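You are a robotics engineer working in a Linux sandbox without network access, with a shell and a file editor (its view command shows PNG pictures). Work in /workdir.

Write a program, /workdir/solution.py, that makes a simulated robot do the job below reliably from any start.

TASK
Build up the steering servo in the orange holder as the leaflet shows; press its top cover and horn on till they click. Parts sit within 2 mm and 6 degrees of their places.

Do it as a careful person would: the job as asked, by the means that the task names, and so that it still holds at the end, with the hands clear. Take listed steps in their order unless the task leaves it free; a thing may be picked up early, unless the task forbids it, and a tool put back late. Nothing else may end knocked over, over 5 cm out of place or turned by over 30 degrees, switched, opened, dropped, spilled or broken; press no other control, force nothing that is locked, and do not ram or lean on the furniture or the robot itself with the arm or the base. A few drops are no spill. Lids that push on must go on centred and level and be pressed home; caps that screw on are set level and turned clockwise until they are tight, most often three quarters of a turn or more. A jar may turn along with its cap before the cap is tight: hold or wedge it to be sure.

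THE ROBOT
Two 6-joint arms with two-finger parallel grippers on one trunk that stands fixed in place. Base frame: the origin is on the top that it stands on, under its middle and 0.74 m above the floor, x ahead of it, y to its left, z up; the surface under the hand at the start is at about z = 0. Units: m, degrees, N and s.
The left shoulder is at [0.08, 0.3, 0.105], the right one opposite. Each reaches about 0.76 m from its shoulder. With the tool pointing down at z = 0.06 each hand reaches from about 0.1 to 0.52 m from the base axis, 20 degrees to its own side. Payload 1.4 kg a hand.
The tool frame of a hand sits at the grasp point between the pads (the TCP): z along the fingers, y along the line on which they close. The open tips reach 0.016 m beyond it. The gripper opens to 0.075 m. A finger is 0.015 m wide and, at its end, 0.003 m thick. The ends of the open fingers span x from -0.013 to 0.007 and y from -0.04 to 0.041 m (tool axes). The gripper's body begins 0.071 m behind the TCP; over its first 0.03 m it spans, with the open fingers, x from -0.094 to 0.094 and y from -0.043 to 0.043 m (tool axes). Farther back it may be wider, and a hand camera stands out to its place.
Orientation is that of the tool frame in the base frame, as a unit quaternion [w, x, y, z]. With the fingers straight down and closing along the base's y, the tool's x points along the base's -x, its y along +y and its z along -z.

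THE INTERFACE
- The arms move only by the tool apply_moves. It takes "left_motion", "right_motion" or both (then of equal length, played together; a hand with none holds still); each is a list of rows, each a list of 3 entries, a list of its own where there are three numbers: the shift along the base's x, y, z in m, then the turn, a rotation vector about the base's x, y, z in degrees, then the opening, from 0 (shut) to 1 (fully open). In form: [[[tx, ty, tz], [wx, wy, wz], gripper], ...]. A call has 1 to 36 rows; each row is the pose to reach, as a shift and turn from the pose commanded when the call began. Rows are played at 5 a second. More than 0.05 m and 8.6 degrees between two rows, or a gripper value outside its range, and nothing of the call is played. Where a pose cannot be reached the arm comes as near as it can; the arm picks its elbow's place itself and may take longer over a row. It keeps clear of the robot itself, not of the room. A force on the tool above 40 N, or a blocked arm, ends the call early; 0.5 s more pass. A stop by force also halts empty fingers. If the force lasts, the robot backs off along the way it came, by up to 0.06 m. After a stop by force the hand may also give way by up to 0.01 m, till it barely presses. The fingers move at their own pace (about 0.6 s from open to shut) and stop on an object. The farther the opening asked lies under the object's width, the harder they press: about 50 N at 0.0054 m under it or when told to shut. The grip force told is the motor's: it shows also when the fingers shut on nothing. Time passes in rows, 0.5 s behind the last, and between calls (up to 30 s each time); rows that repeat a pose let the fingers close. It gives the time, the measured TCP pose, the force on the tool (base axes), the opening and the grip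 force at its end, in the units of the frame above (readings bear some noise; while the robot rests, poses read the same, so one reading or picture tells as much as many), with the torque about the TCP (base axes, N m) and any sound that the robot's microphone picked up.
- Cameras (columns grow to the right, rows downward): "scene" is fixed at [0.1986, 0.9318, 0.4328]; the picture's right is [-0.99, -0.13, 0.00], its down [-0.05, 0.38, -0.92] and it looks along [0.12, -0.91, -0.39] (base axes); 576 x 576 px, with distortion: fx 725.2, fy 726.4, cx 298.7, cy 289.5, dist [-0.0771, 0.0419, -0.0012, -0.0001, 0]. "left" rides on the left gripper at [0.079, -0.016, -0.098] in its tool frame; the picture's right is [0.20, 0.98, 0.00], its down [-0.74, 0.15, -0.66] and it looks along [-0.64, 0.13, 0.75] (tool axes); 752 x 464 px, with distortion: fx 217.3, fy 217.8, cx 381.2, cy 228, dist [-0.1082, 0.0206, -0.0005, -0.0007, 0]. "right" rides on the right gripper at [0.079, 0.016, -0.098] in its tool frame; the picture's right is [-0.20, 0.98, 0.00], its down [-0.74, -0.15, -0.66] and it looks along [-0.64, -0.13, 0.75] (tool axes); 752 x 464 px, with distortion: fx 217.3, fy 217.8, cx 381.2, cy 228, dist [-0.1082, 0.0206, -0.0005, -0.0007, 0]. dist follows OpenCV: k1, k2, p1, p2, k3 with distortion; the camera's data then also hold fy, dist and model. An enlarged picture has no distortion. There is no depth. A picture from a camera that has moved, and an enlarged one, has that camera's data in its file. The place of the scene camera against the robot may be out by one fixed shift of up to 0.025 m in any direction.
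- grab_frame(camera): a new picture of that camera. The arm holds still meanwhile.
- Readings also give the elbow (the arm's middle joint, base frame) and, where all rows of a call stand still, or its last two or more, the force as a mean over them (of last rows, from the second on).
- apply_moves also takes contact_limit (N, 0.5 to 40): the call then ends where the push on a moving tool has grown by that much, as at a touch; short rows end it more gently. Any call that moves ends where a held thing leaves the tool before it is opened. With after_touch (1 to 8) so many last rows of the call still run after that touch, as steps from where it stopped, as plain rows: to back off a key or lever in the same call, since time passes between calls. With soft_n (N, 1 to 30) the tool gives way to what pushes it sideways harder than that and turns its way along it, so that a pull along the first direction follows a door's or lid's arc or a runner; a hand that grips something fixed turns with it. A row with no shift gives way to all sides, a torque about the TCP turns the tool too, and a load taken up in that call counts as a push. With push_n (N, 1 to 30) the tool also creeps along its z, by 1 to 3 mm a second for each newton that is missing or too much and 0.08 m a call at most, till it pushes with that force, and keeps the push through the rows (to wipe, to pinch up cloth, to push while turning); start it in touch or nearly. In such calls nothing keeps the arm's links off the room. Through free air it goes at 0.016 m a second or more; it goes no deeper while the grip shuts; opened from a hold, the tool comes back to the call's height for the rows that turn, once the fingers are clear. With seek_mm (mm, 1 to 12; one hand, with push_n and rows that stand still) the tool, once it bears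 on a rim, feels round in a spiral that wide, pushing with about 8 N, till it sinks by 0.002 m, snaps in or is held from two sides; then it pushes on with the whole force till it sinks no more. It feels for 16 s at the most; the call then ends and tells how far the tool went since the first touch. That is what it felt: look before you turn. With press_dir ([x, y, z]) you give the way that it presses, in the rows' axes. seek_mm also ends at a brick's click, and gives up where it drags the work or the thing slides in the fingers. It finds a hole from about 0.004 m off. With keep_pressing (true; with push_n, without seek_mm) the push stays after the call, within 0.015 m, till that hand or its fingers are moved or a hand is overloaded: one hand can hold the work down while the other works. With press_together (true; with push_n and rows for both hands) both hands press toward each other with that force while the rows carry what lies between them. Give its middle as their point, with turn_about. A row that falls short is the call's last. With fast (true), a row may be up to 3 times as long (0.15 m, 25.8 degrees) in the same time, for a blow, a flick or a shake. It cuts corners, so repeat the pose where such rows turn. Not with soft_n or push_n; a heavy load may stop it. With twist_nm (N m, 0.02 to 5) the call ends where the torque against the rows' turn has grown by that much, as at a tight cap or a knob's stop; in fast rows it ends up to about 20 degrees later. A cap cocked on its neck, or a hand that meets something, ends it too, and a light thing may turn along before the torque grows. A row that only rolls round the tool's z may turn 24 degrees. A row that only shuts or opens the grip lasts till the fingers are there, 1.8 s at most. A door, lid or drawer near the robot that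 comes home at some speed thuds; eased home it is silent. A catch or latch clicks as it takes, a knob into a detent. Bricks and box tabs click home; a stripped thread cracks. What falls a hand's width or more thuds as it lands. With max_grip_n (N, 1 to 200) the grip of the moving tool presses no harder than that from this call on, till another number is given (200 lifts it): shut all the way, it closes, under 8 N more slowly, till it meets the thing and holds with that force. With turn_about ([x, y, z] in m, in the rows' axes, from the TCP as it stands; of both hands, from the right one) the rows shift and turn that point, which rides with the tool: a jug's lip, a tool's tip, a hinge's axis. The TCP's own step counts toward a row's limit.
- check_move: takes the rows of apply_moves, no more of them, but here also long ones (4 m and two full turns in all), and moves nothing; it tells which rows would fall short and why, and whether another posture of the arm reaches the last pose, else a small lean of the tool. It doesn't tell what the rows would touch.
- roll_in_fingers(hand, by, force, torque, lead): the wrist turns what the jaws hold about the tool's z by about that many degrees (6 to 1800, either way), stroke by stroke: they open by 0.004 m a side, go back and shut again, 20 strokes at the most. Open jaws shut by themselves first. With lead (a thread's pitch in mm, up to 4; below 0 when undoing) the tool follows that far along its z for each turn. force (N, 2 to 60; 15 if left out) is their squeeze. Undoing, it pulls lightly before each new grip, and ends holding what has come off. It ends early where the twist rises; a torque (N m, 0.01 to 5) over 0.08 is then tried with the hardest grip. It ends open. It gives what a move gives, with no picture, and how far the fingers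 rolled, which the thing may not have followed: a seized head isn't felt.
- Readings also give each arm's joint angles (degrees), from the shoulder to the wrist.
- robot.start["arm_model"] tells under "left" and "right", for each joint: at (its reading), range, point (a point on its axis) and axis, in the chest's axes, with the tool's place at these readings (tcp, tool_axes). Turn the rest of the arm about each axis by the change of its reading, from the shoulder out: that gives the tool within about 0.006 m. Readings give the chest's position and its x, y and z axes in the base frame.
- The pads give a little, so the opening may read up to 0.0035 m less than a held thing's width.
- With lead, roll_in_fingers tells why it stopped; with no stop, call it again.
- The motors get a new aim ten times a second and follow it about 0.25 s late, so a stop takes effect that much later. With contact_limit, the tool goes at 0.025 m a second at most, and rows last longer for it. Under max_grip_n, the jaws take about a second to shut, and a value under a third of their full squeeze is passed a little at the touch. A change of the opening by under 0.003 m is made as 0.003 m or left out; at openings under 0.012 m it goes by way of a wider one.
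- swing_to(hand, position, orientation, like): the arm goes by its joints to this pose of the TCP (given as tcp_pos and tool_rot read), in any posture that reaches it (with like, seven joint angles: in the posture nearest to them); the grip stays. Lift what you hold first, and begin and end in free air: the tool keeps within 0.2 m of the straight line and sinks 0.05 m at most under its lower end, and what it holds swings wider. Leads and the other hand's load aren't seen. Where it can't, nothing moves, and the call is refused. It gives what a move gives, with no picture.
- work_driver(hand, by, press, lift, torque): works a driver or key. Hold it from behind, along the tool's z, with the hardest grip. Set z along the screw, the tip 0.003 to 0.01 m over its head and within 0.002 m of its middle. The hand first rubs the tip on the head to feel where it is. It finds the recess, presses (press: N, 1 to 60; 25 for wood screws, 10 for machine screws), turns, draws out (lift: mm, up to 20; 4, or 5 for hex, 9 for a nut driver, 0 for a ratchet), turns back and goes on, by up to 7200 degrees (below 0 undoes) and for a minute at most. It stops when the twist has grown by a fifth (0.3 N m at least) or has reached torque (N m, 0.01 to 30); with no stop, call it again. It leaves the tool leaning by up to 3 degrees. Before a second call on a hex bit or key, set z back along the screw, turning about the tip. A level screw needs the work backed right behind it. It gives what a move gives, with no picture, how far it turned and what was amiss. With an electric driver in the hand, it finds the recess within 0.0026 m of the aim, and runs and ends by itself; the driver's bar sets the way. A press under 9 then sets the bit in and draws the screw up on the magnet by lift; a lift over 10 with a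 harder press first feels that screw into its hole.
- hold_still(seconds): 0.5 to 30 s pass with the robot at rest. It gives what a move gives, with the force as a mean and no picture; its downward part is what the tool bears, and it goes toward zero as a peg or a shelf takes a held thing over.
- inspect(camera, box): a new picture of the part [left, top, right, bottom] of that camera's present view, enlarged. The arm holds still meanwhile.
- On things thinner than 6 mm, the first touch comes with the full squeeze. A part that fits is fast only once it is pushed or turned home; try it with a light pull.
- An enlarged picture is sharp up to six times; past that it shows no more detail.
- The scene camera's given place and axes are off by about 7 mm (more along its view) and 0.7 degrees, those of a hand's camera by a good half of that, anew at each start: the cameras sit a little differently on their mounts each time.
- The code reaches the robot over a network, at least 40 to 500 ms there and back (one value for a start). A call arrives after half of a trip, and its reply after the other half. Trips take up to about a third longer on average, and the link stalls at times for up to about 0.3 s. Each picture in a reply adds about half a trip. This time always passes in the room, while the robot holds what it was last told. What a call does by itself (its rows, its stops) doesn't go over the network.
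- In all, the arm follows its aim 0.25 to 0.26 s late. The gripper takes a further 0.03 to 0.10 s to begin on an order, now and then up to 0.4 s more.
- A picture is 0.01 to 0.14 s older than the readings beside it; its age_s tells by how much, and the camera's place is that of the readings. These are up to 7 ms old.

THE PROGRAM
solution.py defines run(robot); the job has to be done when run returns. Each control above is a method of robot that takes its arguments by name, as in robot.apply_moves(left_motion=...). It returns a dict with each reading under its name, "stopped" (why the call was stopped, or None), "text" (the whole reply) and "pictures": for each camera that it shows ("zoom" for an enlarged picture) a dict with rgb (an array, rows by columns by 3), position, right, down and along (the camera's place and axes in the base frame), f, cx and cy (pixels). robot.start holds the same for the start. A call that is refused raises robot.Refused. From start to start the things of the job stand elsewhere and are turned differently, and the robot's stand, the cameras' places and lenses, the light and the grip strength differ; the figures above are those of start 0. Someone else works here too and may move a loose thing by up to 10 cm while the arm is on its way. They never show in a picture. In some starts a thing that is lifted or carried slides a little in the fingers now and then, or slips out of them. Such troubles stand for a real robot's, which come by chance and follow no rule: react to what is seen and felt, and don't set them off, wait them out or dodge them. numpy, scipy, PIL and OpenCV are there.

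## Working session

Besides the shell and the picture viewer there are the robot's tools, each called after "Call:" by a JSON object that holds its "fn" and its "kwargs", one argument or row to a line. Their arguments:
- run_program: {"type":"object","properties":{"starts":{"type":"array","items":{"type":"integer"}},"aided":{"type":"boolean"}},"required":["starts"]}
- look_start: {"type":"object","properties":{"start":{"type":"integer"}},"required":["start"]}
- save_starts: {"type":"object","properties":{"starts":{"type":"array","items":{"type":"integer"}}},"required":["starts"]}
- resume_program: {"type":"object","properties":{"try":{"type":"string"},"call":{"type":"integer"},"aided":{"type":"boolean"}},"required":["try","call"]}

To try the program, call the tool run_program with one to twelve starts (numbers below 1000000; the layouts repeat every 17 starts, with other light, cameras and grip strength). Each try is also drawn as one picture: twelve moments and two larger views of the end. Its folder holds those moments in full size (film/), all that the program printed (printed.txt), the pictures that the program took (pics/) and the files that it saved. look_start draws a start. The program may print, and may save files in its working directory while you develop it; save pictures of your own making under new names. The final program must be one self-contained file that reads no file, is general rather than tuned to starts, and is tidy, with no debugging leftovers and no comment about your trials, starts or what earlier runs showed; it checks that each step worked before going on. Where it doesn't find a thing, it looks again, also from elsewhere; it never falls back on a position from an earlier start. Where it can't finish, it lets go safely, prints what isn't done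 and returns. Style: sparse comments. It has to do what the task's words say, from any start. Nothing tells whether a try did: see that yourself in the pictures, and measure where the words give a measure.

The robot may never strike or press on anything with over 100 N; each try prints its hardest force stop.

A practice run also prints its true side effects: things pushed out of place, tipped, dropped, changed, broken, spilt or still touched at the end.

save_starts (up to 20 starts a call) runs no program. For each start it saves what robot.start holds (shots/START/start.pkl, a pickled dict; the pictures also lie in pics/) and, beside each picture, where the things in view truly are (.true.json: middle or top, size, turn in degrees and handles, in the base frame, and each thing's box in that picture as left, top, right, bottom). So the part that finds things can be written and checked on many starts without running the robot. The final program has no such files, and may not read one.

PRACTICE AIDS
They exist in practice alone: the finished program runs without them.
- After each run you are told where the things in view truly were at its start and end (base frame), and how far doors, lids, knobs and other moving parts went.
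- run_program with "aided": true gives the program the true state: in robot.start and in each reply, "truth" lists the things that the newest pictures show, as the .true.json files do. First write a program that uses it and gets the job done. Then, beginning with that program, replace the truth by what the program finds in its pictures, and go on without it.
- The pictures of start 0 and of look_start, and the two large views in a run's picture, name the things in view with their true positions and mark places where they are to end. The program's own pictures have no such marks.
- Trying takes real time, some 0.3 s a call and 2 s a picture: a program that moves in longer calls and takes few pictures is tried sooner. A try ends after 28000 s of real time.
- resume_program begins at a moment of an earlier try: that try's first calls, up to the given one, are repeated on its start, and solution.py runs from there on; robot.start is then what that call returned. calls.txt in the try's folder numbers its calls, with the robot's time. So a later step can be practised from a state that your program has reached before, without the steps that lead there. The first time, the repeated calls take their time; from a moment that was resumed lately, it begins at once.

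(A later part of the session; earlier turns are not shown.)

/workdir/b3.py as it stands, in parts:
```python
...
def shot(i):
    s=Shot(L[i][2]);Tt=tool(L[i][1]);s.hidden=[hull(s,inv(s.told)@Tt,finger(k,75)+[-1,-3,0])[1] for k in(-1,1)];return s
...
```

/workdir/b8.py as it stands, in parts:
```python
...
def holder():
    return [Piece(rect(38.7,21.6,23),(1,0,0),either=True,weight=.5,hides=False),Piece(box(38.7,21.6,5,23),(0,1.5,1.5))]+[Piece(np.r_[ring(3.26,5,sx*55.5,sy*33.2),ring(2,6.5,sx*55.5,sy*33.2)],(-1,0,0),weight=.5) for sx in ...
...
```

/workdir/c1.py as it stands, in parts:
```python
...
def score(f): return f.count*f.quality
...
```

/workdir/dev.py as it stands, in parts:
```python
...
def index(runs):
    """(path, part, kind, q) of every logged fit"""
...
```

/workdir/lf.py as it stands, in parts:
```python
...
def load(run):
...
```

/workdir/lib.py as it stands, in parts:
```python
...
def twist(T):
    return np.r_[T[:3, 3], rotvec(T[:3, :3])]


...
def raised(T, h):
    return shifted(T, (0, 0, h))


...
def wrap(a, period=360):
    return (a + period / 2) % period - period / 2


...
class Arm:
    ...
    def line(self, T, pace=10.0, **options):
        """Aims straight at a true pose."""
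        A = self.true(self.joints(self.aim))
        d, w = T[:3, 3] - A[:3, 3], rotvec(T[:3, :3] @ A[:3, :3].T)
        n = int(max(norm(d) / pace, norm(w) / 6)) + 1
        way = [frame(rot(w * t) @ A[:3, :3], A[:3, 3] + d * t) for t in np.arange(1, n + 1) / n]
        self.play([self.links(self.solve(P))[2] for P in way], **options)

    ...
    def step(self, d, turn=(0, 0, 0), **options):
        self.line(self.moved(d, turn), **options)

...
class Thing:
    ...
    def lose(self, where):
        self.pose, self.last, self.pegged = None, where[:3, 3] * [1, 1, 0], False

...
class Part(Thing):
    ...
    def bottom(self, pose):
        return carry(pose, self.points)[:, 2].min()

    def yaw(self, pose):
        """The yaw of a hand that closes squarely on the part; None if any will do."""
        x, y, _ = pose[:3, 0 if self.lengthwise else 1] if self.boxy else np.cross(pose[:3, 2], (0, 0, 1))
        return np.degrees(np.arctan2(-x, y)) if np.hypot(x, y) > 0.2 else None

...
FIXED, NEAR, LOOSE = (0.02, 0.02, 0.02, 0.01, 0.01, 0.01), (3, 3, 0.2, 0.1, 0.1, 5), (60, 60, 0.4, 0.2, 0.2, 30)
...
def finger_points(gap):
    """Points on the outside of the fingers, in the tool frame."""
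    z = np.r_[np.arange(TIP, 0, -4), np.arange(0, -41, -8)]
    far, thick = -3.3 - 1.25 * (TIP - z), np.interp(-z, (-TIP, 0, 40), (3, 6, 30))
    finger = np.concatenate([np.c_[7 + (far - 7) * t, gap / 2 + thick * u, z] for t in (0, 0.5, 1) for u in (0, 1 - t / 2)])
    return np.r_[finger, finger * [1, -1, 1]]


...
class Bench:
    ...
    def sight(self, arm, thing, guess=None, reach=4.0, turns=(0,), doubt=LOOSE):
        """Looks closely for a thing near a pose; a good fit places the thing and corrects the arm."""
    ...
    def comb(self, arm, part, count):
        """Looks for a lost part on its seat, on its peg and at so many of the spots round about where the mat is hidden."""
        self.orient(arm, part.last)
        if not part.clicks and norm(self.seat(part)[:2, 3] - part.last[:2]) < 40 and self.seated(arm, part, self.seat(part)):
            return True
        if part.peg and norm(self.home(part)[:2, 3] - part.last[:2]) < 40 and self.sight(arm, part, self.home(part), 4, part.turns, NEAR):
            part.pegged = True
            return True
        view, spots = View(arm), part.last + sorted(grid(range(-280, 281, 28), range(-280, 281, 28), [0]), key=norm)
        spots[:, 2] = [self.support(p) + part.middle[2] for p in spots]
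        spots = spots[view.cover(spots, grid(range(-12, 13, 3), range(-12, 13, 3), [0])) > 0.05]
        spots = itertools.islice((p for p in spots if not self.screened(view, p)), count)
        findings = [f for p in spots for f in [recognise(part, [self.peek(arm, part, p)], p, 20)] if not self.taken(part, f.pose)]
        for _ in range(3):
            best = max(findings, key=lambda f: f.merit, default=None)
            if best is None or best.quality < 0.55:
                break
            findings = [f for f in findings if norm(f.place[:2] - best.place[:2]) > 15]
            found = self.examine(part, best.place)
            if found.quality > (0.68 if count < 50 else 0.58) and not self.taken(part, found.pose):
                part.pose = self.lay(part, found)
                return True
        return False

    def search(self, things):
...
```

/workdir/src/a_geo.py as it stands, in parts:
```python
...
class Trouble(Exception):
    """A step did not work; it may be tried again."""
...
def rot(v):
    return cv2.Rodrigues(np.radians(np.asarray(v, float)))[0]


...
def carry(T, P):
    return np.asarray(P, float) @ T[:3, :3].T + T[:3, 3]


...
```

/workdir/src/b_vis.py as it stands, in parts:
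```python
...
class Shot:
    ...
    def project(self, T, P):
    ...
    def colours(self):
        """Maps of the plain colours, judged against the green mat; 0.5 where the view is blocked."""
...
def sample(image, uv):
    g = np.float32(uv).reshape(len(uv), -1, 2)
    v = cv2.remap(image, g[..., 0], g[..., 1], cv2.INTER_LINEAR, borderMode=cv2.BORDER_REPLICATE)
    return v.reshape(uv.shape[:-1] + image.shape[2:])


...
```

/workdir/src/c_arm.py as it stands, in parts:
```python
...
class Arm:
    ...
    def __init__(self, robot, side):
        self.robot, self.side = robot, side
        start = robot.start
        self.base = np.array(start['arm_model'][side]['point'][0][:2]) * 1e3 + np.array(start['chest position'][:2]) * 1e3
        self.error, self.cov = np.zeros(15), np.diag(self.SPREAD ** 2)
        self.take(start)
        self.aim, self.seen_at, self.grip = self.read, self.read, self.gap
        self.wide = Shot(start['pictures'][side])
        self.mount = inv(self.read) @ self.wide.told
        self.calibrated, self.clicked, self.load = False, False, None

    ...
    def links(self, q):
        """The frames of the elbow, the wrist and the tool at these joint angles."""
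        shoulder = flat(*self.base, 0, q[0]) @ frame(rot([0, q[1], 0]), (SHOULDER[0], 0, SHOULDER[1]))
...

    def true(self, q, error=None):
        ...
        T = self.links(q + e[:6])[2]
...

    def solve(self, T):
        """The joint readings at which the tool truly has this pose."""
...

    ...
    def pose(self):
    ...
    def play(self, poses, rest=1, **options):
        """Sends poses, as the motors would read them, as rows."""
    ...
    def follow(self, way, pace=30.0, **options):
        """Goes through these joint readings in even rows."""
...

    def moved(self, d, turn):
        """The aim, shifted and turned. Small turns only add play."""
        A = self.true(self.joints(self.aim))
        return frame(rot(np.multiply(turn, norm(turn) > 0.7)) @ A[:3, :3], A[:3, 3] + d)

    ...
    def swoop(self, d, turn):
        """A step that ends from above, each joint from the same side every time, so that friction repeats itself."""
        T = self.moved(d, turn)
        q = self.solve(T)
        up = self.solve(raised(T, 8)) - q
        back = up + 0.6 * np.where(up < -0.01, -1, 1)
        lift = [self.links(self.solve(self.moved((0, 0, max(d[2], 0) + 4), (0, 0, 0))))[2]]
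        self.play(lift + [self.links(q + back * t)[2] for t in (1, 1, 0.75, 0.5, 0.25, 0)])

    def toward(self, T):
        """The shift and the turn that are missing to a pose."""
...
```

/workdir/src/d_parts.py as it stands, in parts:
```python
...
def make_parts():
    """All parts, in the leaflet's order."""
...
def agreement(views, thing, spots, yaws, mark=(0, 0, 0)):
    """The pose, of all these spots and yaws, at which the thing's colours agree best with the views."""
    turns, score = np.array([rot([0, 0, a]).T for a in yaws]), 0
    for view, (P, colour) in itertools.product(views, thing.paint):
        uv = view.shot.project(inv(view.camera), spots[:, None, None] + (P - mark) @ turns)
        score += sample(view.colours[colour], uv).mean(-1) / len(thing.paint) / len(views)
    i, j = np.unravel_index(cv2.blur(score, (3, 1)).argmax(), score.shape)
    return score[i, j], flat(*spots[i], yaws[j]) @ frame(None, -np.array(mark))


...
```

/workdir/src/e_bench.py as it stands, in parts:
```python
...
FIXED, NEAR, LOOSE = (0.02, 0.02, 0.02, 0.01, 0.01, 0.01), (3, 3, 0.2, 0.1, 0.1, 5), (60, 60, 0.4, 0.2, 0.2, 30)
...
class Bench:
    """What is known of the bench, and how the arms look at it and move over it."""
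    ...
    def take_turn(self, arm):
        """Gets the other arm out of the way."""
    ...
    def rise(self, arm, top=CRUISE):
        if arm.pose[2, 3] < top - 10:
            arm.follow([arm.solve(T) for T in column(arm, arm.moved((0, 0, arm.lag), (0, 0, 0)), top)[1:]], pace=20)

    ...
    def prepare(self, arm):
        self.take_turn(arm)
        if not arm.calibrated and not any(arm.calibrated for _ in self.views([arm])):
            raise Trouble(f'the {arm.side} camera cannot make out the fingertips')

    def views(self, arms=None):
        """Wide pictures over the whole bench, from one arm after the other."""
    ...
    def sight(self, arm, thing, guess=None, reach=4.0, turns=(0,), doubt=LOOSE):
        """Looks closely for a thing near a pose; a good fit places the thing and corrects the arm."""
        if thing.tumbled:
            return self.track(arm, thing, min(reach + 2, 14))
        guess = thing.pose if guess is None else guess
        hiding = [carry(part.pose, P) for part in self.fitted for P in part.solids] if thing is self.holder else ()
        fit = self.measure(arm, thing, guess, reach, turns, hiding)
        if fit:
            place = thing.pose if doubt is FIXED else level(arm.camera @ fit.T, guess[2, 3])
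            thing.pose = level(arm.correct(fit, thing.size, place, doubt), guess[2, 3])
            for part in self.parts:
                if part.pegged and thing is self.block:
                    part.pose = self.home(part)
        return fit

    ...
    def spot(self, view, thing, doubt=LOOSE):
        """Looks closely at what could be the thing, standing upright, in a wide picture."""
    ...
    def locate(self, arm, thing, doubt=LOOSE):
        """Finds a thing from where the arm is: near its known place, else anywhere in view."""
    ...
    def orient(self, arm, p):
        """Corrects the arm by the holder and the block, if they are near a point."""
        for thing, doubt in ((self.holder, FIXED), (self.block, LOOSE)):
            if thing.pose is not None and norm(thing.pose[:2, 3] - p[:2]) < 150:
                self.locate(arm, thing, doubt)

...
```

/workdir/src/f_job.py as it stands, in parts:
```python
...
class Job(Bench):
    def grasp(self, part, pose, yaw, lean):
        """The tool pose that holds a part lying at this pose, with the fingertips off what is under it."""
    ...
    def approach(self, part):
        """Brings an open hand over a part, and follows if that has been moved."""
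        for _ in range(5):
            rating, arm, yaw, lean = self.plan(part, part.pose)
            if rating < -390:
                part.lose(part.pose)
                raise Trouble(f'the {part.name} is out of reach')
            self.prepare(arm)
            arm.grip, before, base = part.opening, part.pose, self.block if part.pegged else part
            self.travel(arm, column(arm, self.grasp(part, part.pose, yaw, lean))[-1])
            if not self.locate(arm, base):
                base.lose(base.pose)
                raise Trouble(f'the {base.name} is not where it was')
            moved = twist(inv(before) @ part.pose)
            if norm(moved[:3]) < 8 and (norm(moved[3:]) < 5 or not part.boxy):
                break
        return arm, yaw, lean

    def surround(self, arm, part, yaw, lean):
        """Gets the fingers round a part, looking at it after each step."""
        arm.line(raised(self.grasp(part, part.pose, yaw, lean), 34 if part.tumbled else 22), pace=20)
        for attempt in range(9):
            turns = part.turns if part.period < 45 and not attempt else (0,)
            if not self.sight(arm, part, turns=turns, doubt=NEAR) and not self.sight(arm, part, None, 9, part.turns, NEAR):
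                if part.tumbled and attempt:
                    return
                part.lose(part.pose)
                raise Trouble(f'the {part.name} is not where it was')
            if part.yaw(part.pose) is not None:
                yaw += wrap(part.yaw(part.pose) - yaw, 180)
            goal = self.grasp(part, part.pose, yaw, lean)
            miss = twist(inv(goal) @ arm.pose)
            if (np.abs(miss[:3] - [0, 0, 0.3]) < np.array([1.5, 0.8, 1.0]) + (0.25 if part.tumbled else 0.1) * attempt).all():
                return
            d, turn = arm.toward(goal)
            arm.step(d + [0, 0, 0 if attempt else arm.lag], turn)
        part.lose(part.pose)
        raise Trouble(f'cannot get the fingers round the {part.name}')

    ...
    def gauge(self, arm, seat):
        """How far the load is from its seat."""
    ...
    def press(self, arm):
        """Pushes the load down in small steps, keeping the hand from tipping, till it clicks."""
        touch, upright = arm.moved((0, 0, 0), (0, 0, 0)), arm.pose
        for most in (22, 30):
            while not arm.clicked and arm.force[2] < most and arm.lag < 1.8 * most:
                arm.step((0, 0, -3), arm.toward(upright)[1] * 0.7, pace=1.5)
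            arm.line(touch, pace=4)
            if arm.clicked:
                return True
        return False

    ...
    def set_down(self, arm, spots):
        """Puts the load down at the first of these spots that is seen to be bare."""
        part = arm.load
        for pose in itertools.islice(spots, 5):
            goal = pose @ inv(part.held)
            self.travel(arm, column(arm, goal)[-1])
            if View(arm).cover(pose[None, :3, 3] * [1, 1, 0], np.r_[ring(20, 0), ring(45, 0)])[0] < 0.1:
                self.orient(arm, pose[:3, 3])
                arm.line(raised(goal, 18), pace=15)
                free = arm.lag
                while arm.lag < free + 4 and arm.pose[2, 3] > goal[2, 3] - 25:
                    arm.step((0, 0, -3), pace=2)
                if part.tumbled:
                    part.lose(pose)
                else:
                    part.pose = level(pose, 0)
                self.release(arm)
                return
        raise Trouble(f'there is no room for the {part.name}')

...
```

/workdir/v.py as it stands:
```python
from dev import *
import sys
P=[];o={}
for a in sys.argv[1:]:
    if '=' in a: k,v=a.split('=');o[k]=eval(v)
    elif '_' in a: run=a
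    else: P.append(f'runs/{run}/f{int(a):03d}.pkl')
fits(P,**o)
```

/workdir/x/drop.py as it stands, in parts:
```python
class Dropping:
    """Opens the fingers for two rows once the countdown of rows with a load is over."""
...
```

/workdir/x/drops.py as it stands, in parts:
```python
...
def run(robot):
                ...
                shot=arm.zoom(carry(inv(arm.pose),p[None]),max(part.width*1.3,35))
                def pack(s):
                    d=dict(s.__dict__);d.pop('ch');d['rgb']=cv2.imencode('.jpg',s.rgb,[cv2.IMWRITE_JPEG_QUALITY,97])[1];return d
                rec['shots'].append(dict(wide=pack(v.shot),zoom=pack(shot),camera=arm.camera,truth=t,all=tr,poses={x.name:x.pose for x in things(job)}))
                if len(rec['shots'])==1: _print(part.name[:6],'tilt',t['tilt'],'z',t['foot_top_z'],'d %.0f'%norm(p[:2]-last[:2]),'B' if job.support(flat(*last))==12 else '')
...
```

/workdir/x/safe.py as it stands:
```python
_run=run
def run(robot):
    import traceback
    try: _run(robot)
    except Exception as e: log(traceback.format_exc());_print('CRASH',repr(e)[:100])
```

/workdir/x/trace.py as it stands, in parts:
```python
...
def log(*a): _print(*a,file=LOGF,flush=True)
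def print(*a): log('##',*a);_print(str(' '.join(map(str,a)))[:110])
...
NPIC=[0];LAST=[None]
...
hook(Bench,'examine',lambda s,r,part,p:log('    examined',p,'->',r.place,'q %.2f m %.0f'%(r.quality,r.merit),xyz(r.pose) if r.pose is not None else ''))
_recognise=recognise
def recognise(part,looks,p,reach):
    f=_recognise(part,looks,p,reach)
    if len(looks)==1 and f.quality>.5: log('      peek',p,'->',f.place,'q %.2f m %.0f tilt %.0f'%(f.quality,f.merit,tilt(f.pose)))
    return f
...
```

```bash
cd /workdir && python3 - <<'E'
def sub(p,a,b):
    s=open(p).read();assert s.count(a)==1,(p,a,s.count(a));open(p,'w').write(s.replace(a,b))
open('/workdir/ed.py','w').write('''def sub(p,a,b):
    p='/workdir/'+({'a':'src/a_geo.py','b':'src/b_vis.py','c':'src/c_arm.py','d':'src/d_parts.py','e':'src/e_bench.py','f':'src/f_job.py'}.get(p,p))
    s=open(p).read();assert s.count(a)==1,(p,a,s.count(a));open(p,'w').write(s.replace(a,b))
''')
from ed import sub
sub('d','''    turns, score = np.array([rot([0, 0, a]).T for a in yaws]), 0
    for view, (P, colour) in itertools.product(views, thing.paint):
        uv = view.shot.project(inv(view.camera), spots[:, None, None] + (P - mark) @ turns)
        score += sample(view.colours[colour], uv).mean(-1) / len(thing.paint) / len(views)
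''','''    turns, score = np.array([rot([0, 0, a]).T for a in yaws]), np.zeros((len(spots), len(yaws)))
    for view, (P, colour), k in itertools.product(views, thing.paint, range(0, len(spots), 100)):
        uv = view.shot.project(inv(view.camera), spots[k:k + 100, None, None] + (P - mark) @ turns)
        score[k:k + 100] += sample(view.colours[colour], uv).mean(-1) / len(thing.paint) / len(views)
''')
sub('c','''        lift = [self.links(self.solve(self.moved((0, 0, max(d[2], 0) + 4), (0, 0, 0))))[2]]
        self.play(lift + [self.links(q + back * t)[2] for t in (1, 1, 0.75, 0.5, 0.25, 0)])
''','''        self.follow([self.solve(self.moved((0, 0, max(d[2], 0) + 4)))] + [q + back * t for t in (1, 1, 0.75, 0.5, 0.25, 0)])
''')
sub('c','def moved(self, d, turn):','def moved(self, d=(0, 0, 0), turn=(0, 0, 0)):')
sub('c','self.calibrated, self.clicked, self.load = False, False, None','self.calibrated, self.oriented, self.clicked, self.load = False, False, False, None')
sub('e','arm.moved((0, 0, arm.lag), (0, 0, 0))','arm.moved((0, 0, arm.lag))')
sub('f','arm.moved((0, 0, 0), (0, 0, 0))','arm.moved()')
sub('f','''        for attempt in range(9):
            miss = self.gauge(arm, hover)
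            if attempt and norm(miss[:2]) < 0.4 + 0.07 * attempt and -1.5 < miss[2] < 3:
                return
            d, turn = arm.toward(hover @ inv(part.held))
            arm.swoop(d * (0.7 if norm(miss[:2]) < 1 and abs(miss[2]) < 3 else 1), turn)
''','''        for attempt in range(12):
            miss = self.gauge(arm, hover)
            if attempt and norm(miss[:2]) < 0.4 + 0.07 * attempt and -2 < miss[2] < 3:
                return
            d, turn = arm.toward(hover @ inv(part.held))
            arm.swoop(d * (1 if norm(miss) > 3 else 0.8 if attempt < 3 else 0.5), turn)
''')
sub('e','''        self.take_turn(arm)
        if not arm.calibrated and not any(arm.calibrated for _ in self.views([arm])):
            raise Trouble(f'the {arm.side} camera cannot make out the fingertips')
''','''        """Makes way for an arm. At its first use it finds its fingertips and the holder."""
        self.take_turn(arm)
        for view in () if arm.calibrated and arm.oriented else self.views([arm]):
            if arm.calibrated and (self.holder.pose is None or self.spot(view, self.holder, FIXED)):
                break
        if not arm.calibrated:
            raise Trouble(f'the {arm.side} camera cannot make out the fingertips')
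        arm.oriented = True
''')
sub('e','''            for part in self.parts:
                if part.pegged and thing is self.block:''','''            arm.oriented |= thing is self.holder
            for part in self.parts:
                if part.pegged and thing is self.block:''')
sub('e','min(reach + 2, 14)','reach + 2')
sub('e','''        for thing, doubt in ((self.holder, FIXED), (self.block, LOOSE)):
            if thing.pose is not None and norm(thing.pose[:2, 3] - p[:2]) < 150:''','''        for thing, doubt, reach in ((self.holder, FIXED, 260), (self.block, LOOSE, 150)):
            if thing.pose is not None and norm(thing.pose[:2, 3] - p[:2]) < reach:''')
sub('f','''            if not self.locate(arm, base):
                base.lose''','''            if part.tumbled:
                self.orient(arm, part.pose[:3, 3])
            if not self.locate(arm, base):
                base.lose''')
sub('x/trace.py',"""    if len(looks)==1 and""","""    if reach>10 and len(looks)>1: NPIC[0]+=1;pickle.dump(dict(part=part.name,p=p,looks=[(pack(s),c) for s,c in looks]),open('r%03d.pkl'%NPIC[0],'wb'));log('      r%03d'%NPIC[0])
    if len(looks)==1 and""")
sub('x/trace.py',"_recognise=recognise","""def pack(s):
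    d=dict(s.__dict__);d.pop('ch');d['rgb']=cv2.imencode('.jpg',s.rgb,[cv2.IMWRITE_JPEG_QUALITY,97])[1];return d
_recognise=recognise""")
E
python3 - <<'E'
import json,glob
for s in (3,8):
    for g in sorted(glob.glob(f'/workdir/shots/{s}/pics/*.true.json')): print(s,g[-22:],[t['name'] for t in json.load(open(g))['things']][-6:])
E
cat > x/slips.py <<'E'
# Emulated slips: a few parts are let go once during the carry.
_take=Job.take
RNG=[None];DROPS={}
def take(self,part):
    arm=_take(self,part)
    d=self.arms[0].robot.r
    if part.name in DROPS and DROPS[part.name]:
        DROPS[part.name]-=1;d.width=part.width;d.count=int(RNG[0].integers(2,14));log('== will drop',part.name,d.count)
    return arm
Job.take=take
_comb=Bench.comb
NAMES={'case':'servo case','top cover':'servo top cover','horn':'servo horn'}
def comb(self,arm,part,count):
    r=_comb(self,arm,part,count);tr=self.arms[0].robot.r.truth
    if tr:
        tr=tr['things'] if isinstance(tr,dict) else tr
        nm=NAMES.get(part.name,part.name if part.name in('output gear','ball bearing','dust seal') else 'servo gear')
        log('    TRUTH',[(t['centre'],t['tilt']) for t in tr if t['name']==nm])
    return r
Bench.comb=comb
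_run0=run
def run(robot):
    rng=RNG[0]=np.random.default_rng(int(abs(robot.start['left_tcp_pos'][0]*1e4+robot.start['pictures']['left']['f']*1e3)))
    names=[p.name for p in make_parts()]
    for k in rng.choice(range(1,9),3,replace=False): DROPS[names[k]]=1
    _run0(Dropping(robot))
E
python3 build.py x/trace.py x/drop.py x/slips.py x/safe.py; python3 -c "
import ast;ast.parse(open('/workdir/solution.py').read())"
```

```text
3 ics/000_left.true.json ['dust seal', 'servo top cover', 'servo horn', 'peg block', 'notebook', 'leaflet']
3 cs/000_right.true.json ['dust seal', 'servo top cover', 'servo horn', 'peg block', 'notebook', 'leaflet']
3 cs/000_scene.true.json ['dust seal', 'servo top cover', 'servo horn', 'peg block', 'notebook', 'leaflet']
8 ics/000_left.true.json ['servo top cover', 'servo horn', 'peg block', 'leaflet', 'notebook', 'parts bin']
8 cs/000_right.true.json ['servo top cover', 'servo horn', 'peg block', 'leaflet', 'notebook', 'parts bin']
8 cs/000_scene.true.json ['servo top cover', 'servo horn', 'peg block', 'leaflet', 'notebook', 'parts bin']
```

Call:
{"fn": "run_program", "kwargs": {
  "starts": [26,27],
  "aided": true
}}

```text
start 26: the program ran to its end; ended at 647 s after 511 calls; force stops 0; side effects: none; picture: runs/027_start26/film.png
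truly, at the start (base frame, m): servo case middle [0.201, 0.176, 0.03], turned -179.0 degrees; servo gear middle [0.502, 0.33, 0.024], turned -154.0 degrees; servo gear middle [0.596, 0.375, 0.025], turned -154.0 degrees; servo gear middle [0.618, 0.328, 0.025], turned -154.0 degrees; output gear middle [0.549, 0.352, 0.034], turned -154.0 degrees; ball bearing middle [0.571, 0.305, 0.023], turned -154.0 degrees; dust seal middle [0.525, 0.283, 0.022], turned -154.0 degrees; servo top cover middle [0.254, -0.1, 0.015], turned 72.0 degrees; servo horn middle [0.35, 0.073, 0.006], turned 66.0 degrees; notebook middle [0.262, -0.368, 0.007], turned -143.0 degrees; leaflet middle [0.635, 0.088, 0.133], turned -132.0 degrees
truly, at the end (base frame, m): servo case middle [0.388, 0.17, 0.036], turned -135.0 degrees; output gear middle [0.377, 0.158, 0.071], turned 79.0 degrees; dust seal middle [0.377, 0.158, 0.075], turned -30.0 degrees; servo top cover middle [0.388, 0.17, 0.059], turned -136.0 degrees; servo horn middle [0.377, 0.158, 0.082], turned 0.0 degrees; notebook middle [0.262, -0.368, 0.007], turned -143.0 degrees; peg block middle [0.56, 0.329, 0.013], turned -154.0 degrees
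the white gear slipped out of the fingers
the top cover slipped out of the fingers
the horn slipped out of the fingers
The servo is built.

start 27: the program ran to its end; ended at 1033 s after 915 calls; force stops 0; side effects: none; picture: runs/027_start27/film.png
truly, at the start (base frame, m): servo case middle [0.241, 0.071, 0.03], turned -163.0 degrees; servo gear middle [0.339, 0.37, 0.024], turned -155.0 degrees; servo gear middle [0.434, 0.413, 0.025], turned -155.0 degrees; servo gear middle [0.456, 0.366, 0.025], turned -155.0 degrees; output gear middle [0.387, 0.392, 0.034], turned -155.0 degrees; ball bearing middle [0.408, 0.344, 0.023], turned -155.0 degrees; dust seal middle [0.361, 0.323, 0.022], turned -155.0 degrees; servo top cover middle [0.311, -0.068, 0.015], turned -10.0 degrees; servo horn middle [0.139, 0.055, 0.006], turned -147.0 degrees; peg block middle [0.398, 0.368, 0.013], turned -155.0 degrees; notebook middle [0.262, -0.368, 0.007], turned -143.0 degrees; leaflet middle [0.596, 0.083, 0.133], turned -115.0 degrees
truly, at the end (base frame, m): servo case middle [0.39, 0.17, 0.036], turned -135.0 degrees; output gear middle [0.378, 0.158, 0.071], turned 37.0 degrees; dust seal middle [0.336, 0.274, 0.002], turned 92.0 degrees; servo top cover middle [0.39, 0.17, 0.059], turned -135.0 degrees; servo horn middle [0.139, 0.055, 0.006], turned -147.0 degrees; notebook middle [0.262, -0.368, 0.007], turned -143.0 degrees; peg block middle [0.398, 0.368, 0.013], turned -155.0 degrees
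the white gear slipped out of the fingers
the brass gear slipped out of the fingers
the dust seal slipped out of the fingers
cannot get the fingers round the dust seal
cannot get the fingers round the dust seal
cannot get the fingers round the dust seal
cannot get the fingers round the dust seal
the fingers missed the dust seal
cannot get the fingers round the dust seal
cannot get the fingers round the dust seal
the fingers missed the dust seal
cannot get the fingers round the dust seal
the fingers missed the dust seal
cannot get the fingers round the dust seal
Not done: dust seal, horn
```

```bash
cd /workdir && awk '/dust seal slipped/{f=1} f' runs/027_start27/log.txt | grep -v "peek\|holder ok\|block ok\|^      r" | cut -c1-160 | head -62; grep -h "TRUTH\|comb True\|examined" runs/027_start26/log.txt | cut -c1-170
```

```text
## the dust seal slipped out of the fingers
    combing [354.39 279.29   0.  ] call 376
    examined [350.23 273.71   0.49] -> [350.04 273.78   1.53] q 0.95 m 45 (350.0,273.8,-0.5 yaw -0.1 tilt 0.0)
    comb True (350.0,273.8,0.0 yaw -0.1 tilt 0.0)
    TRUTH [([0.338, 0.274, 0.002], 180)]
== plan dust seal (350.0,273.8,0.0 yaw -0.1 tilt 0.0) 30.4 left [-80.18   0.  ] call 405
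  l dust seal ok (349.5,274.4,-0.8 yaw -0.0 tilt 0.0) f157 q=0.94 n=77 [lip:0.71 rim:1.00]
  l dust seal ok (348.1,275.1,0.3 yaw 0.2 tilt 0.1) f158 q=0.95 n=114 [lip:0.76 rim:1.00]
  l dust seal ok (347.9,274.7,0.2 yaw 0.7 tilt 0.3) f159 q=0.97 n=128 [lip:0.85 rim:1.00]
  l dust seal ok (347.7,274.7,-0.4 yaw 0.8 tilt 0.3) f160 q=0.97 n=126 [lip:0.83 rim:1.00]
  l dust seal ok (347.6,274.5,-0.3 yaw 0.4 tilt 0.2) f161 q=0.96 n=125 [lip:0.81 rim:1.00]
  l dust seal ok (347.4,274.6,-0.4 yaw 0.6 tilt 0.3) f162 q=0.96 n=127 [lip:0.81 rim:1.00]
  l dust seal ok (347.4,274.6,-0.3 yaw 0.4 tilt 0.2) f163 q=0.97 n=128 [lip:0.83 rim:1.00]
  l dust seal ok (347.3,274.3,-0.4 yaw -0.2 tilt 0.2) f164 q=0.98 n=132 [lip:0.91 rim:1.00]
  l dust seal ok (346.9,274.4,-1.0 yaw -0.3 tilt 0.2) f165 q=0.98 n=130 [lip:0.90 rim:1.00]
  l dust seal ok (346.2,274.4,-2.7 yaw -0.8 tilt 0.3) f166 q=0.97 n=130 [lip:0.87 rim:1.00]
  ! take cannot get the fingers round the dust seal f166 q=0.97 n=130 [lip:0.87 rim:1.00]
## cannot get the fingers round the dust seal
    combing [345.81 275.42   0.  ] call 428
    examined [350.07 273.58   0.81] -> [349.95 274.25   2.16] q 0.94 m 45 (350.0,274.3,0.2 yaw -0.1 tilt 0.1)
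    comb True (350.0,274.3,0.0 yaw -0.1 tilt 0.0)
    TRUTH [([0.338, 0.274, 0.002], 180)]
== plan dust seal (350.0,274.3,0.0 yaw -0.1 tilt 0.0) 29.0 left [54.91 24.  ] call 457
  l dust seal ok (349.8,274.5,-0.7 yaw -3.0 tilt 0.2) f176 q=0.99 n=89 [lip:0.94 rim:1.00]
  l dust seal ok (347.8,273.2,0.2 yaw -1.4 tilt 0.5) f177 q=0.89 n=102 [lip:0.78 rim:0.92]
  l dust seal ok (347.8,273.8,-0.7 yaw -1.0 tilt 0.3) f178 q=0.90 n=107 [lip:0.87 rim:0.91]
  l dust seal ok (348.0,274.5,-0.4 yaw -1.0 tilt 0.2) f179 q=0.88 n=105 [lip:0.87 rim:0.88]
  l dust seal ok (348.1,274.8,0.1 yaw -0.2 tilt 0.3) f180 q=0.89 n=108 [lip:0.93 rim:0.88]
  l dust seal ok (348.2,275.2,-0.1 yaw -0.8 tilt 0.3) f181 q=0.87 n=104 [lip:0.87 rim:0.87]
  l dust seal ok (348.2,275.2,-0.0 yaw -0.7 tilt 0.3) f182 q=0.89 n=106 [lip:0.87 rim:0.89]
  l dust seal ok (348.2,275.0,0.0 yaw -0.6 tilt 0.3) f183 q=0.91 n=108 [lip:0.87 rim:0.92]
  l dust seal ok (348.2,275.1,-0.1 yaw -0.7 tilt 0.3) f184 q=0.91 n=108 [lip:0.87 rim:0.92]
  l dust seal ok (348.2,275.2,-0.1 yaw 1.5 tilt 0.3) f185 q=0.93 n=111 [lip:0.91 rim:0.93]
  ! take cannot get the fingers round the dust seal f185 q=0.93 n=111 [lip:0.91 rim:0.93]
## cannot get the fingers round the dust seal
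    combing [348.12 275.12   0.  ] call 480
    examined [350.14 273.69   1.01] -> [349.96 274.26   2.19] q 0.94 m 44 (350.0,274.3,0.2 yaw 0.0 tilt 0.1)
    comb True (350.0,274.3,0.0 yaw 0.0 tilt 0.0)
    TRUTH [([0.338, 0.274, 0.002], 180)]
== plan dust seal (350.0,274.3,0.0 yaw 0.0 tilt 0.0) 25.8 left [54.91 40.  ] call 509
  l dust seal ok (349.3,274.5,-0.2 yaw -3.8 tilt 0.3) f195 q=0.96 n=80 [lip:0.82 rim:1.00]
  l dust seal ok (348.4,273.9,0.0 yaw -3.5 tilt 0.1) f196 q=0.91 n=104 [lip:1.00 rim:0.89]
  l dust seal ok (348.7,276.1,0.1 yaw -4.1 tilt 0.3) f197 q=0.83 n=93 [lip:0.97 rim:0.80]
  l dust seal ok (348.5,276.2,-0.0 yaw -4.1 tilt 0.1) f198 q=0.79 n=90 [lip:0.97 rim:0.75]
  l dust seal ok (348.8,276.8,-0.1 yaw -4.1 tilt 0.1) f199 q=0.82 n=92 [lip:0.97 rim:0.78]
  l dust seal ok (348.7,276.8,-0.3 yaw -3.5 tilt 0.1) f200 q=0.79 n=88 [lip:0.95 rim:0.75]
  l dust seal ok (348.6,276.9,-0.2 yaw -2.9 tilt 0.2) f201 q=0.77 n=88 [lip:0.97 rim:0.72]
  l dust seal ok (348.8,277.1,-0.1 yaw -1.8 tilt 0.2) f202 q=0.81 n=91 [lip:0.97 rim:0.77]
  l dust seal ok (348.6,277.0,-0.1 yaw -1.1 tilt 0.0) f203 q=0.81 n=92 [lip:0.97 rim:0.77]
  l dust seal ok (348.7,277.3,0.3 yaw -0.8 tilt 0.0) f204 q=0.76 n=86 [lip:0.97 rim:0.71]
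  ! take cannot get the fingers round the dust seal f204 q=0.76 n=86 [lip:0.97 rim:0.71]
## cannot get the fingers round the dust seal
    combing [348.84 277.65   0.  ] call 532
    examined [350.23 273.65   0.6 ] -> [350.15 273.83   1.56] q 0.96 m 46 (350.2,273.8,-0.4 yaw -0.1 tilt 0.0)
    comb True (350.2,273.8,0.0 yaw -0.1 tilt 0.0)
    TRUTH [([0.338, 0.274, 0.002], 180)]
== plan dust seal (350.2,273.8,0.0 yaw -0.1 tilt 0.0) 24.4 left [-80.17   0.  ] call 561
  l dust seal ok (349.1,274.0,-1.1 yaw -4.3 tilt 0.0) f214 q=0.95 n=79 [lip:0.74 rim:1.00]
  l dust seal ok (348.0,274.4,0.0 yaw -4.1 tilt 0.0) f215 q=0.94 n=112 [lip:0.71 rim:1.00]
  l dust seal ok (347.7,274.2,0.3 yaw -4.3 tilt 0.3) f216 q=0.96 n=125 [lip:0.79 rim:1.00]
  l dust seal ok (347.7,274.8,-0.3 yaw -4.1 tilt 0.2) f217 q=0.96 n=124 [lip:0.81 rim:1.00]
  l dust seal ok (347.5,274.4,-0.3 yaw -3.8 tilt 0.3) f218 q=0.97 n=128 [lip:0.85 rim:1.00]
    examined [448.64 235.21  10.93] -> [452.43 236.16   4.21] q 0.70 m 63 (452.4,236.2,-0.3 yaw 0.3 tilt 0.0)
    comb True (452.4,236.2,0.0 yaw 0.3 tilt 0.0)
    TRUTH [([0.446, 0.23, 0.004], 0), ([0.596, 0.375, 0.025], 0), ([0.618, 0.328, 0.025], 0)]
    examined [279.09 -41.57  13.38] -> [278.67 -41.88  14.23] q 0.85 m 99 (278.6,-41.9,-0.3 yaw 73.2 tilt 0.2)
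    comb True (278.7,-41.9,0.0 yaw 73.2 tilt 0.0)
    TRUTH [([0.277, -0.048, 0.015], 0)]
    examined [360.05  76.98   3.99] -> [359.35  77.08   5.41] q 0.93 m 88 (359.3,77.1,-0.1 yaw -0.1 tilt 0.1)
    comb True (359.3,77.1,0.0 yaw -0.1 tilt 0.0)
    TRUTH [([0.355, 0.071, 0.006], 0)]
```

```bash
cd /workdir && cat st.py; python3 st.py 027_start27 408 426; python3 st.py 027_start27 461 478; python3 v.py 027_start27 160 165 181 185 n=400
```

```text
from dev import *
import sys
def states(path):
    f=open(path,'rb');out={}
    while True:
        try: k,st=pickle.load(f)
        except EOFError: break
        out[k]=st
    return out
if __name__=='__main__':
    S=states(f'runs/{sys.argv[1]}/states.pkl');i=int(sys.argv[4]) if len(sys.argv)>4 else 0
    calls=open(f'runs/{sys.argv[1]}/calls.txt').read().split('\n')
    for k in range(int(sys.argv[2]),int(sys.argv[3])):
        a=S[k]['arms'][i];print(k,a['read'][:3,3],'aim',a['aim'][:3,3],'rot',rotvec(a['read'][:3,:3]@a['aim'][:3,:3].T),'F',a['force'],'gap %.1f'%a['gap'],a['clicked'])
408 [345.  273.1  39.9] aim [344.05 273.1   36.56] rot [-0.05 -0.45  0.  ] F [ 0.4 -0.1  0.6] gap 30.1 False
409 [345.  273.1  39.9] aim [344.05 273.1   36.56] rot [-0.05 -0.45  0.  ] F [ 0.4 -0.1  0.6] gap 30.1 False
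410 [343.7 272.8  20.7] aim [341.94 273.37  14.73] rot [-0.2  -0.62  0.  ] F [-0.6  1.7  5.4] gap 29.9 False
411 [343.7 272.8  20.7] aim [341.94 273.37  14.73] rot [-0.2  -0.62  0.  ] F [-0.6  1.7  5.4] gap 29.9 False
412 [344.1 272.7  19.4] aim [340.84 273.5    8.88] rot [-0.23 -1.35 -0.  ] F [-1.3  0.5  7.1] gap 29.9 False
413 [344.1 272.7  19.4] aim [340.84 273.5    8.88] rot [-0.23 -1.35 -0.  ] F [-1.3  0.5  7.1] gap 29.9 False
414 [344.2 272.2  18.9] aim [339.01 273.94   4.24] rot [-0.77 -2.5  -0.  ] F [-4.7  1.7  9.9] gap 29.7 False
415 [344.2 272.2  18.9] aim [339.01 273.94   4.24] rot [-0.77 -2.5  -0.  ] F [-4.7  1.7  9.9] gap 29.7 False
416 [343.7 272.3  19.2] aim [337.03 274.64  -0.01] rot [-1.27 -2.93 -0.  ] F [-6.4  2.2 12.5] gap 29.5 False
417 [343.7 272.3  19.2] aim [337.03 274.64  -0.01] rot [-1.27 -2.93 -0.  ] F [-6.4  2.2 12.5] gap 29.5 False
418 [344.2 272.2  18.4] aim [335.34 275.32  -4.73] rot [-1.38 -3.58 -0.01] F [-4.6  2.  16.2] gap 29.5 False
419 [344.2 272.2  18.4] aim [335.34 275.32  -4.73] rot [-1.38 -3.58 -0.01] F [-4.6  2.  16.2] gap 29.5 False
420 [344.  272.1  18.6] aim [333.2  276.15  -8.67] rot [-1.83 -4.35 -0.02] F [-6.   3.1 18.3] gap 29.5 False
421 [344.  272.1  18.6] aim [333.2  276.15  -8.67] rot [-1.83 -4.35 -0.02] F [-6.   3.1 18.3] gap 29.5 False
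422 [343.7 272.   17.7] aim [331.06 276.86 -12.95] rot [-2.46 -4.81 -0.17] F [-7.2  3.4 20.6] gap 29.3 False
423 [343.7 272.   17.7] aim [331.06 276.86 -12.95] rot [-2.46 -4.81 -0.17] F [-7.2  3.4 20.6] gap 29.3 False
424 [343.3 271.9  15.5] aim [328.73 277.98 -16.68] rot [-2.98 -5.2  -0.18] F [-6.8  4.4 22.6] gap 29.3 False
425 [343.3 271.9  15.5] aim [328.73 277.98 -16.68] rot [-2.98 -5.2  -0.18] F [-6.8  4.4 22.6] gap 29.3 False
461 [336.7 270.8  37.9] aim [335.58 271.76  36.69] rot [-0.29 -0.01  0.03] F [-0.3 -1.3 -0.3] gap 30.1 False
462 [332.9 271.3  16. ] aim [332.65 272.27  14.84] rot [-0.29 -0.01  0.03] F [0.  0.4 0.4] gap 30.1 False
463 [332.9 271.3  16. ] aim [332.65 272.27  14.84] rot [-0.29 -0.01  0.03] F [0.  0.4 0.4] gap 30.1 False
464 [333.1 271.7  15.8] aim [333.31 272.56  13.3 ] rot [-0.28 -0.01  0.03] F [-0.9 -1.8  1.7] gap 30.1 False
465 [333.1 271.7  15.8] aim [333.31 272.56  13.3 ] rot [-0.28 -0.01  0.03] F [-0.9 -1.8  1.7] gap 30.1 False
466 [333.3 272.1  16. ] aim [333.98 273.22  11.78] rot [-0.25  0.03 -0.23] F [-0.9 -0.5  3.4] gap 30.1 False
467 [333.3 272.1  16. ] aim [333.98 273.22  11.78] rot [-0.25  0.03 -0.23] F [-0.9 -0.5  3.4] gap 30.1 False
468 [333.3 272.2  16. ] aim [334.73 274.09  10.13] rot [-0.3   0.13 -0.21] F [-0.4 -0.6  4.6] gap 30.1 False
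469 [333.3 272.2  16. ] aim [334.73 274.09  10.13] rot [-0.3   0.13 -0.21] F [-0.4 -0.6  4.6] gap 30.1 False
470 [333.3 272.3  15.9] aim [335.48 275.04   8.48] rot [-0.38  0.14 -0.53] F [-2.6 -1.7  7.5] gap 30.1 False
471 [333.3 272.3  15.9] aim [335.48 275.04   8.48] rot [-0.38  0.14 -0.53] F [-2.6 -1.7  7.5] gap 30.1 False
472 [333.4 272.3  15.9] aim [336.21 275.94   6.95] rot [-0.9   0.41 -0.87] F [-1.1 -1.3  7.5] gap 30.1 False
473 [333.4 272.3  15.9] aim [336.21 275.94   6.95] rot [-0.9   0.41 -0.87] F [-1.1 -1.3  7.5] gap 30.1 False
474 [333.4 272.3  15.8] aim [336.83 276.72   5.44] rot [-0.89  0.41 -0.87] F [-2.7 -1.4  8.4] gap 30.1 False
475 [333.4 272.3  15.8] aim [336.83 276.72   5.44] rot [-0.89  0.41 -0.87] F [-2.7 -1.4  8.4] gap 30.1 False
476 [333.4 272.4  15.8] aim [337.43 277.41   4.01] rot [-1.29  0.65 -1.3 ] F [-2.  -2.5 11.7] gap 30.1 False
477 [333.4 272.4  15.8] aim [337.43 277.41   4.01] rot [-1.29  0.65 -1.3 ] F [-2.  -2.5 11.7] gap 30.1 False
```

View /workdir/pics/a.png

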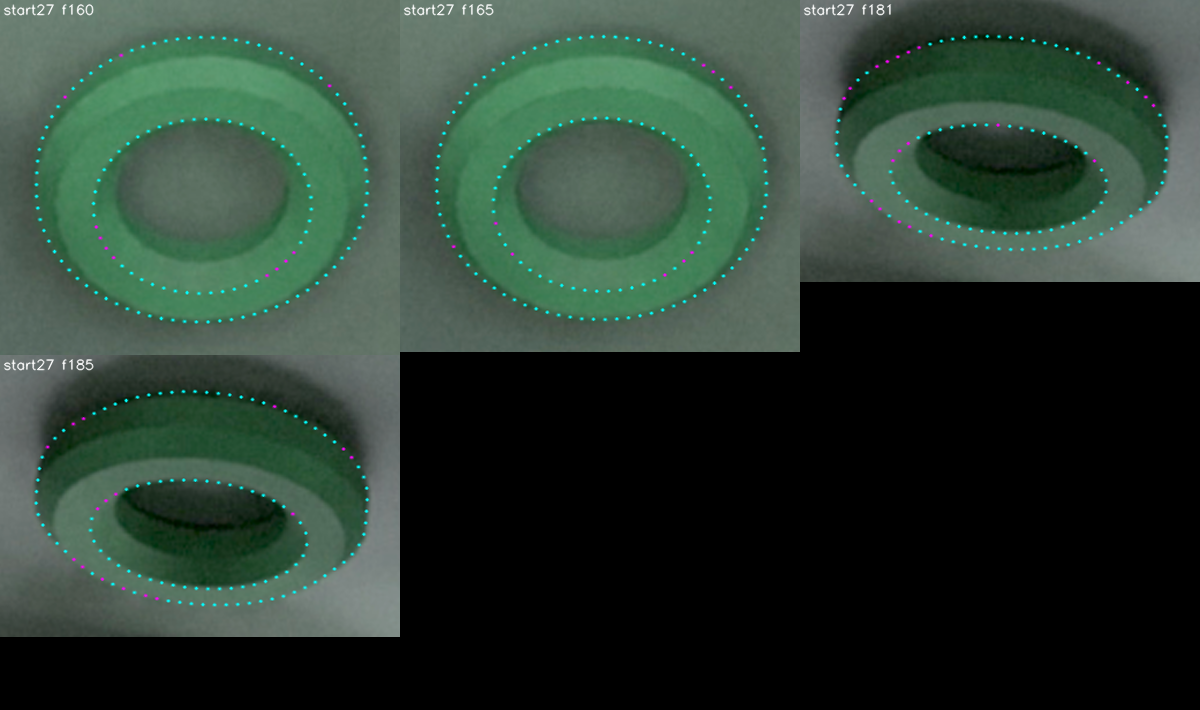

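```bash
cd /workdir && python3 - <<'E'
from ed import sub
s=open('src/f_job.py').read()
a=s.index("    def surround");b=s.index("    def take(")
s=s[:a]+'''    def touch_down(self, arm, way):
        """Goes down till the hand bears lightly, by this way at the most."""
        firm, lowest = max(arm.lag, 1.5) + 3, arm.pose[2, 3] - way
        while arm.lag < firm and arm.pose[2, 3] > lowest:
            arm.step((0, 0, -2), pace=2)

    def surround(self, arm, part, yaw, lean):
        """Gets the fingers round a part, looking at it after each step. Close to what it lies on, they go the last bit by feel."""
        goal = self.grasp(part, part.pose, yaw, lean)
        by_feel = 4 * (not part.pegged and carry(goal, finger_points(0))[:, 2].min() < part.bottom(part.pose) + 2)
        arm.line(raised(goal, 34 if part.tumbled else 22), pace=20)
        for attempt in range(9):
            turns = part.turns if part.period < 45 and not attempt else (0,)
            if not self.sight(arm, part, turns=turns, doubt=NEAR) and not self.sight(arm, part, None, 9, part.turns, NEAR):
                if not (part.tumbled and attempt):
                    part.lose(part.pose)
                    raise Trouble(f'the {part.name} is not where it was')
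            if part.yaw(part.pose) is not None:
                yaw += wrap(part.yaw(part.pose) - yaw, 180)
            goal = raised(self.grasp(part, part.pose, yaw, lean), by_feel)
            miss = twist(inv(goal) @ arm.pose)
            if (np.abs(miss[:3] - [0, 0, 0.3]) < np.array([1.5, 0.8, 1.0]) + (0.25 if part.tumbled else 0.1) * attempt).all():
                return self.touch_down(arm, 1.5 * by_feel)
            if arm.lag > 12:
                break
            d, turn = arm.toward(goal)
            arm.step(d + [0, 0, 0 if attempt else arm.lag], turn)
        part.lose(part.pose)
        raise Trouble(f'cannot get the fingers round the {part.name}')

'''+s[b:]
open('src/f_job.py','w').write(s)
sub('f','''                free = arm.lag
                while arm.lag < free + 4 and arm.pose[2, 3] > goal[2, 3] - 25:
                    arm.step((0, 0, -3), pace=2)
''','''                self.touch_down(arm, 40)
''')
sub('e','(0.68 if count < 50 else 0.58)','(0.64 if count < 50 else 0.56)')
sub('x/slips.py','range(1,9),3,','range(0,9),4,')
E
python3 build.py x/trace.py x/drop.py x/slips.py x/safe.py
cat > rec.py <<'E'
import sys,re,glob
for d in sorted(glob.glob(f'runs/{sys.argv[1]}_start*'),key=lambda s:int(s.split('start')[1])):
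    out=[];last=None
    for l in open(d+'/log.txt'):
        l=l.strip()
        if l.startswith('## '):
            t=l[3:].replace(' slipped out of the fingers',' SLIP').replace('the ','');out.append(('\n   ' if 'SLIP' in t else '')+'['+t+']')
        elif l.startswith('examined'): out.append('q'+re.search(r'q ([\d.]+) m (\d+)',l).group(1)+'/'+re.search(r'm (\d+)',l).group(1)+'/t'+(re.search(r'tilt (\d+)',l) or [0,'?'])[1])
        elif l.startswith('comb '): out.append('OK' if 'True' in l else 'no')
        elif l.startswith('set down'): out.append('down')
        elif l.startswith('TRUTH') and len(sys.argv)>2: out.append('T'+','.join(re.findall(r'\], (\d+)\)',l)))
        elif l.startswith('Traceback'): out.append('CRASH')
    print(d.split('/')[-1],*out)
E
```

```text
(no output)
```

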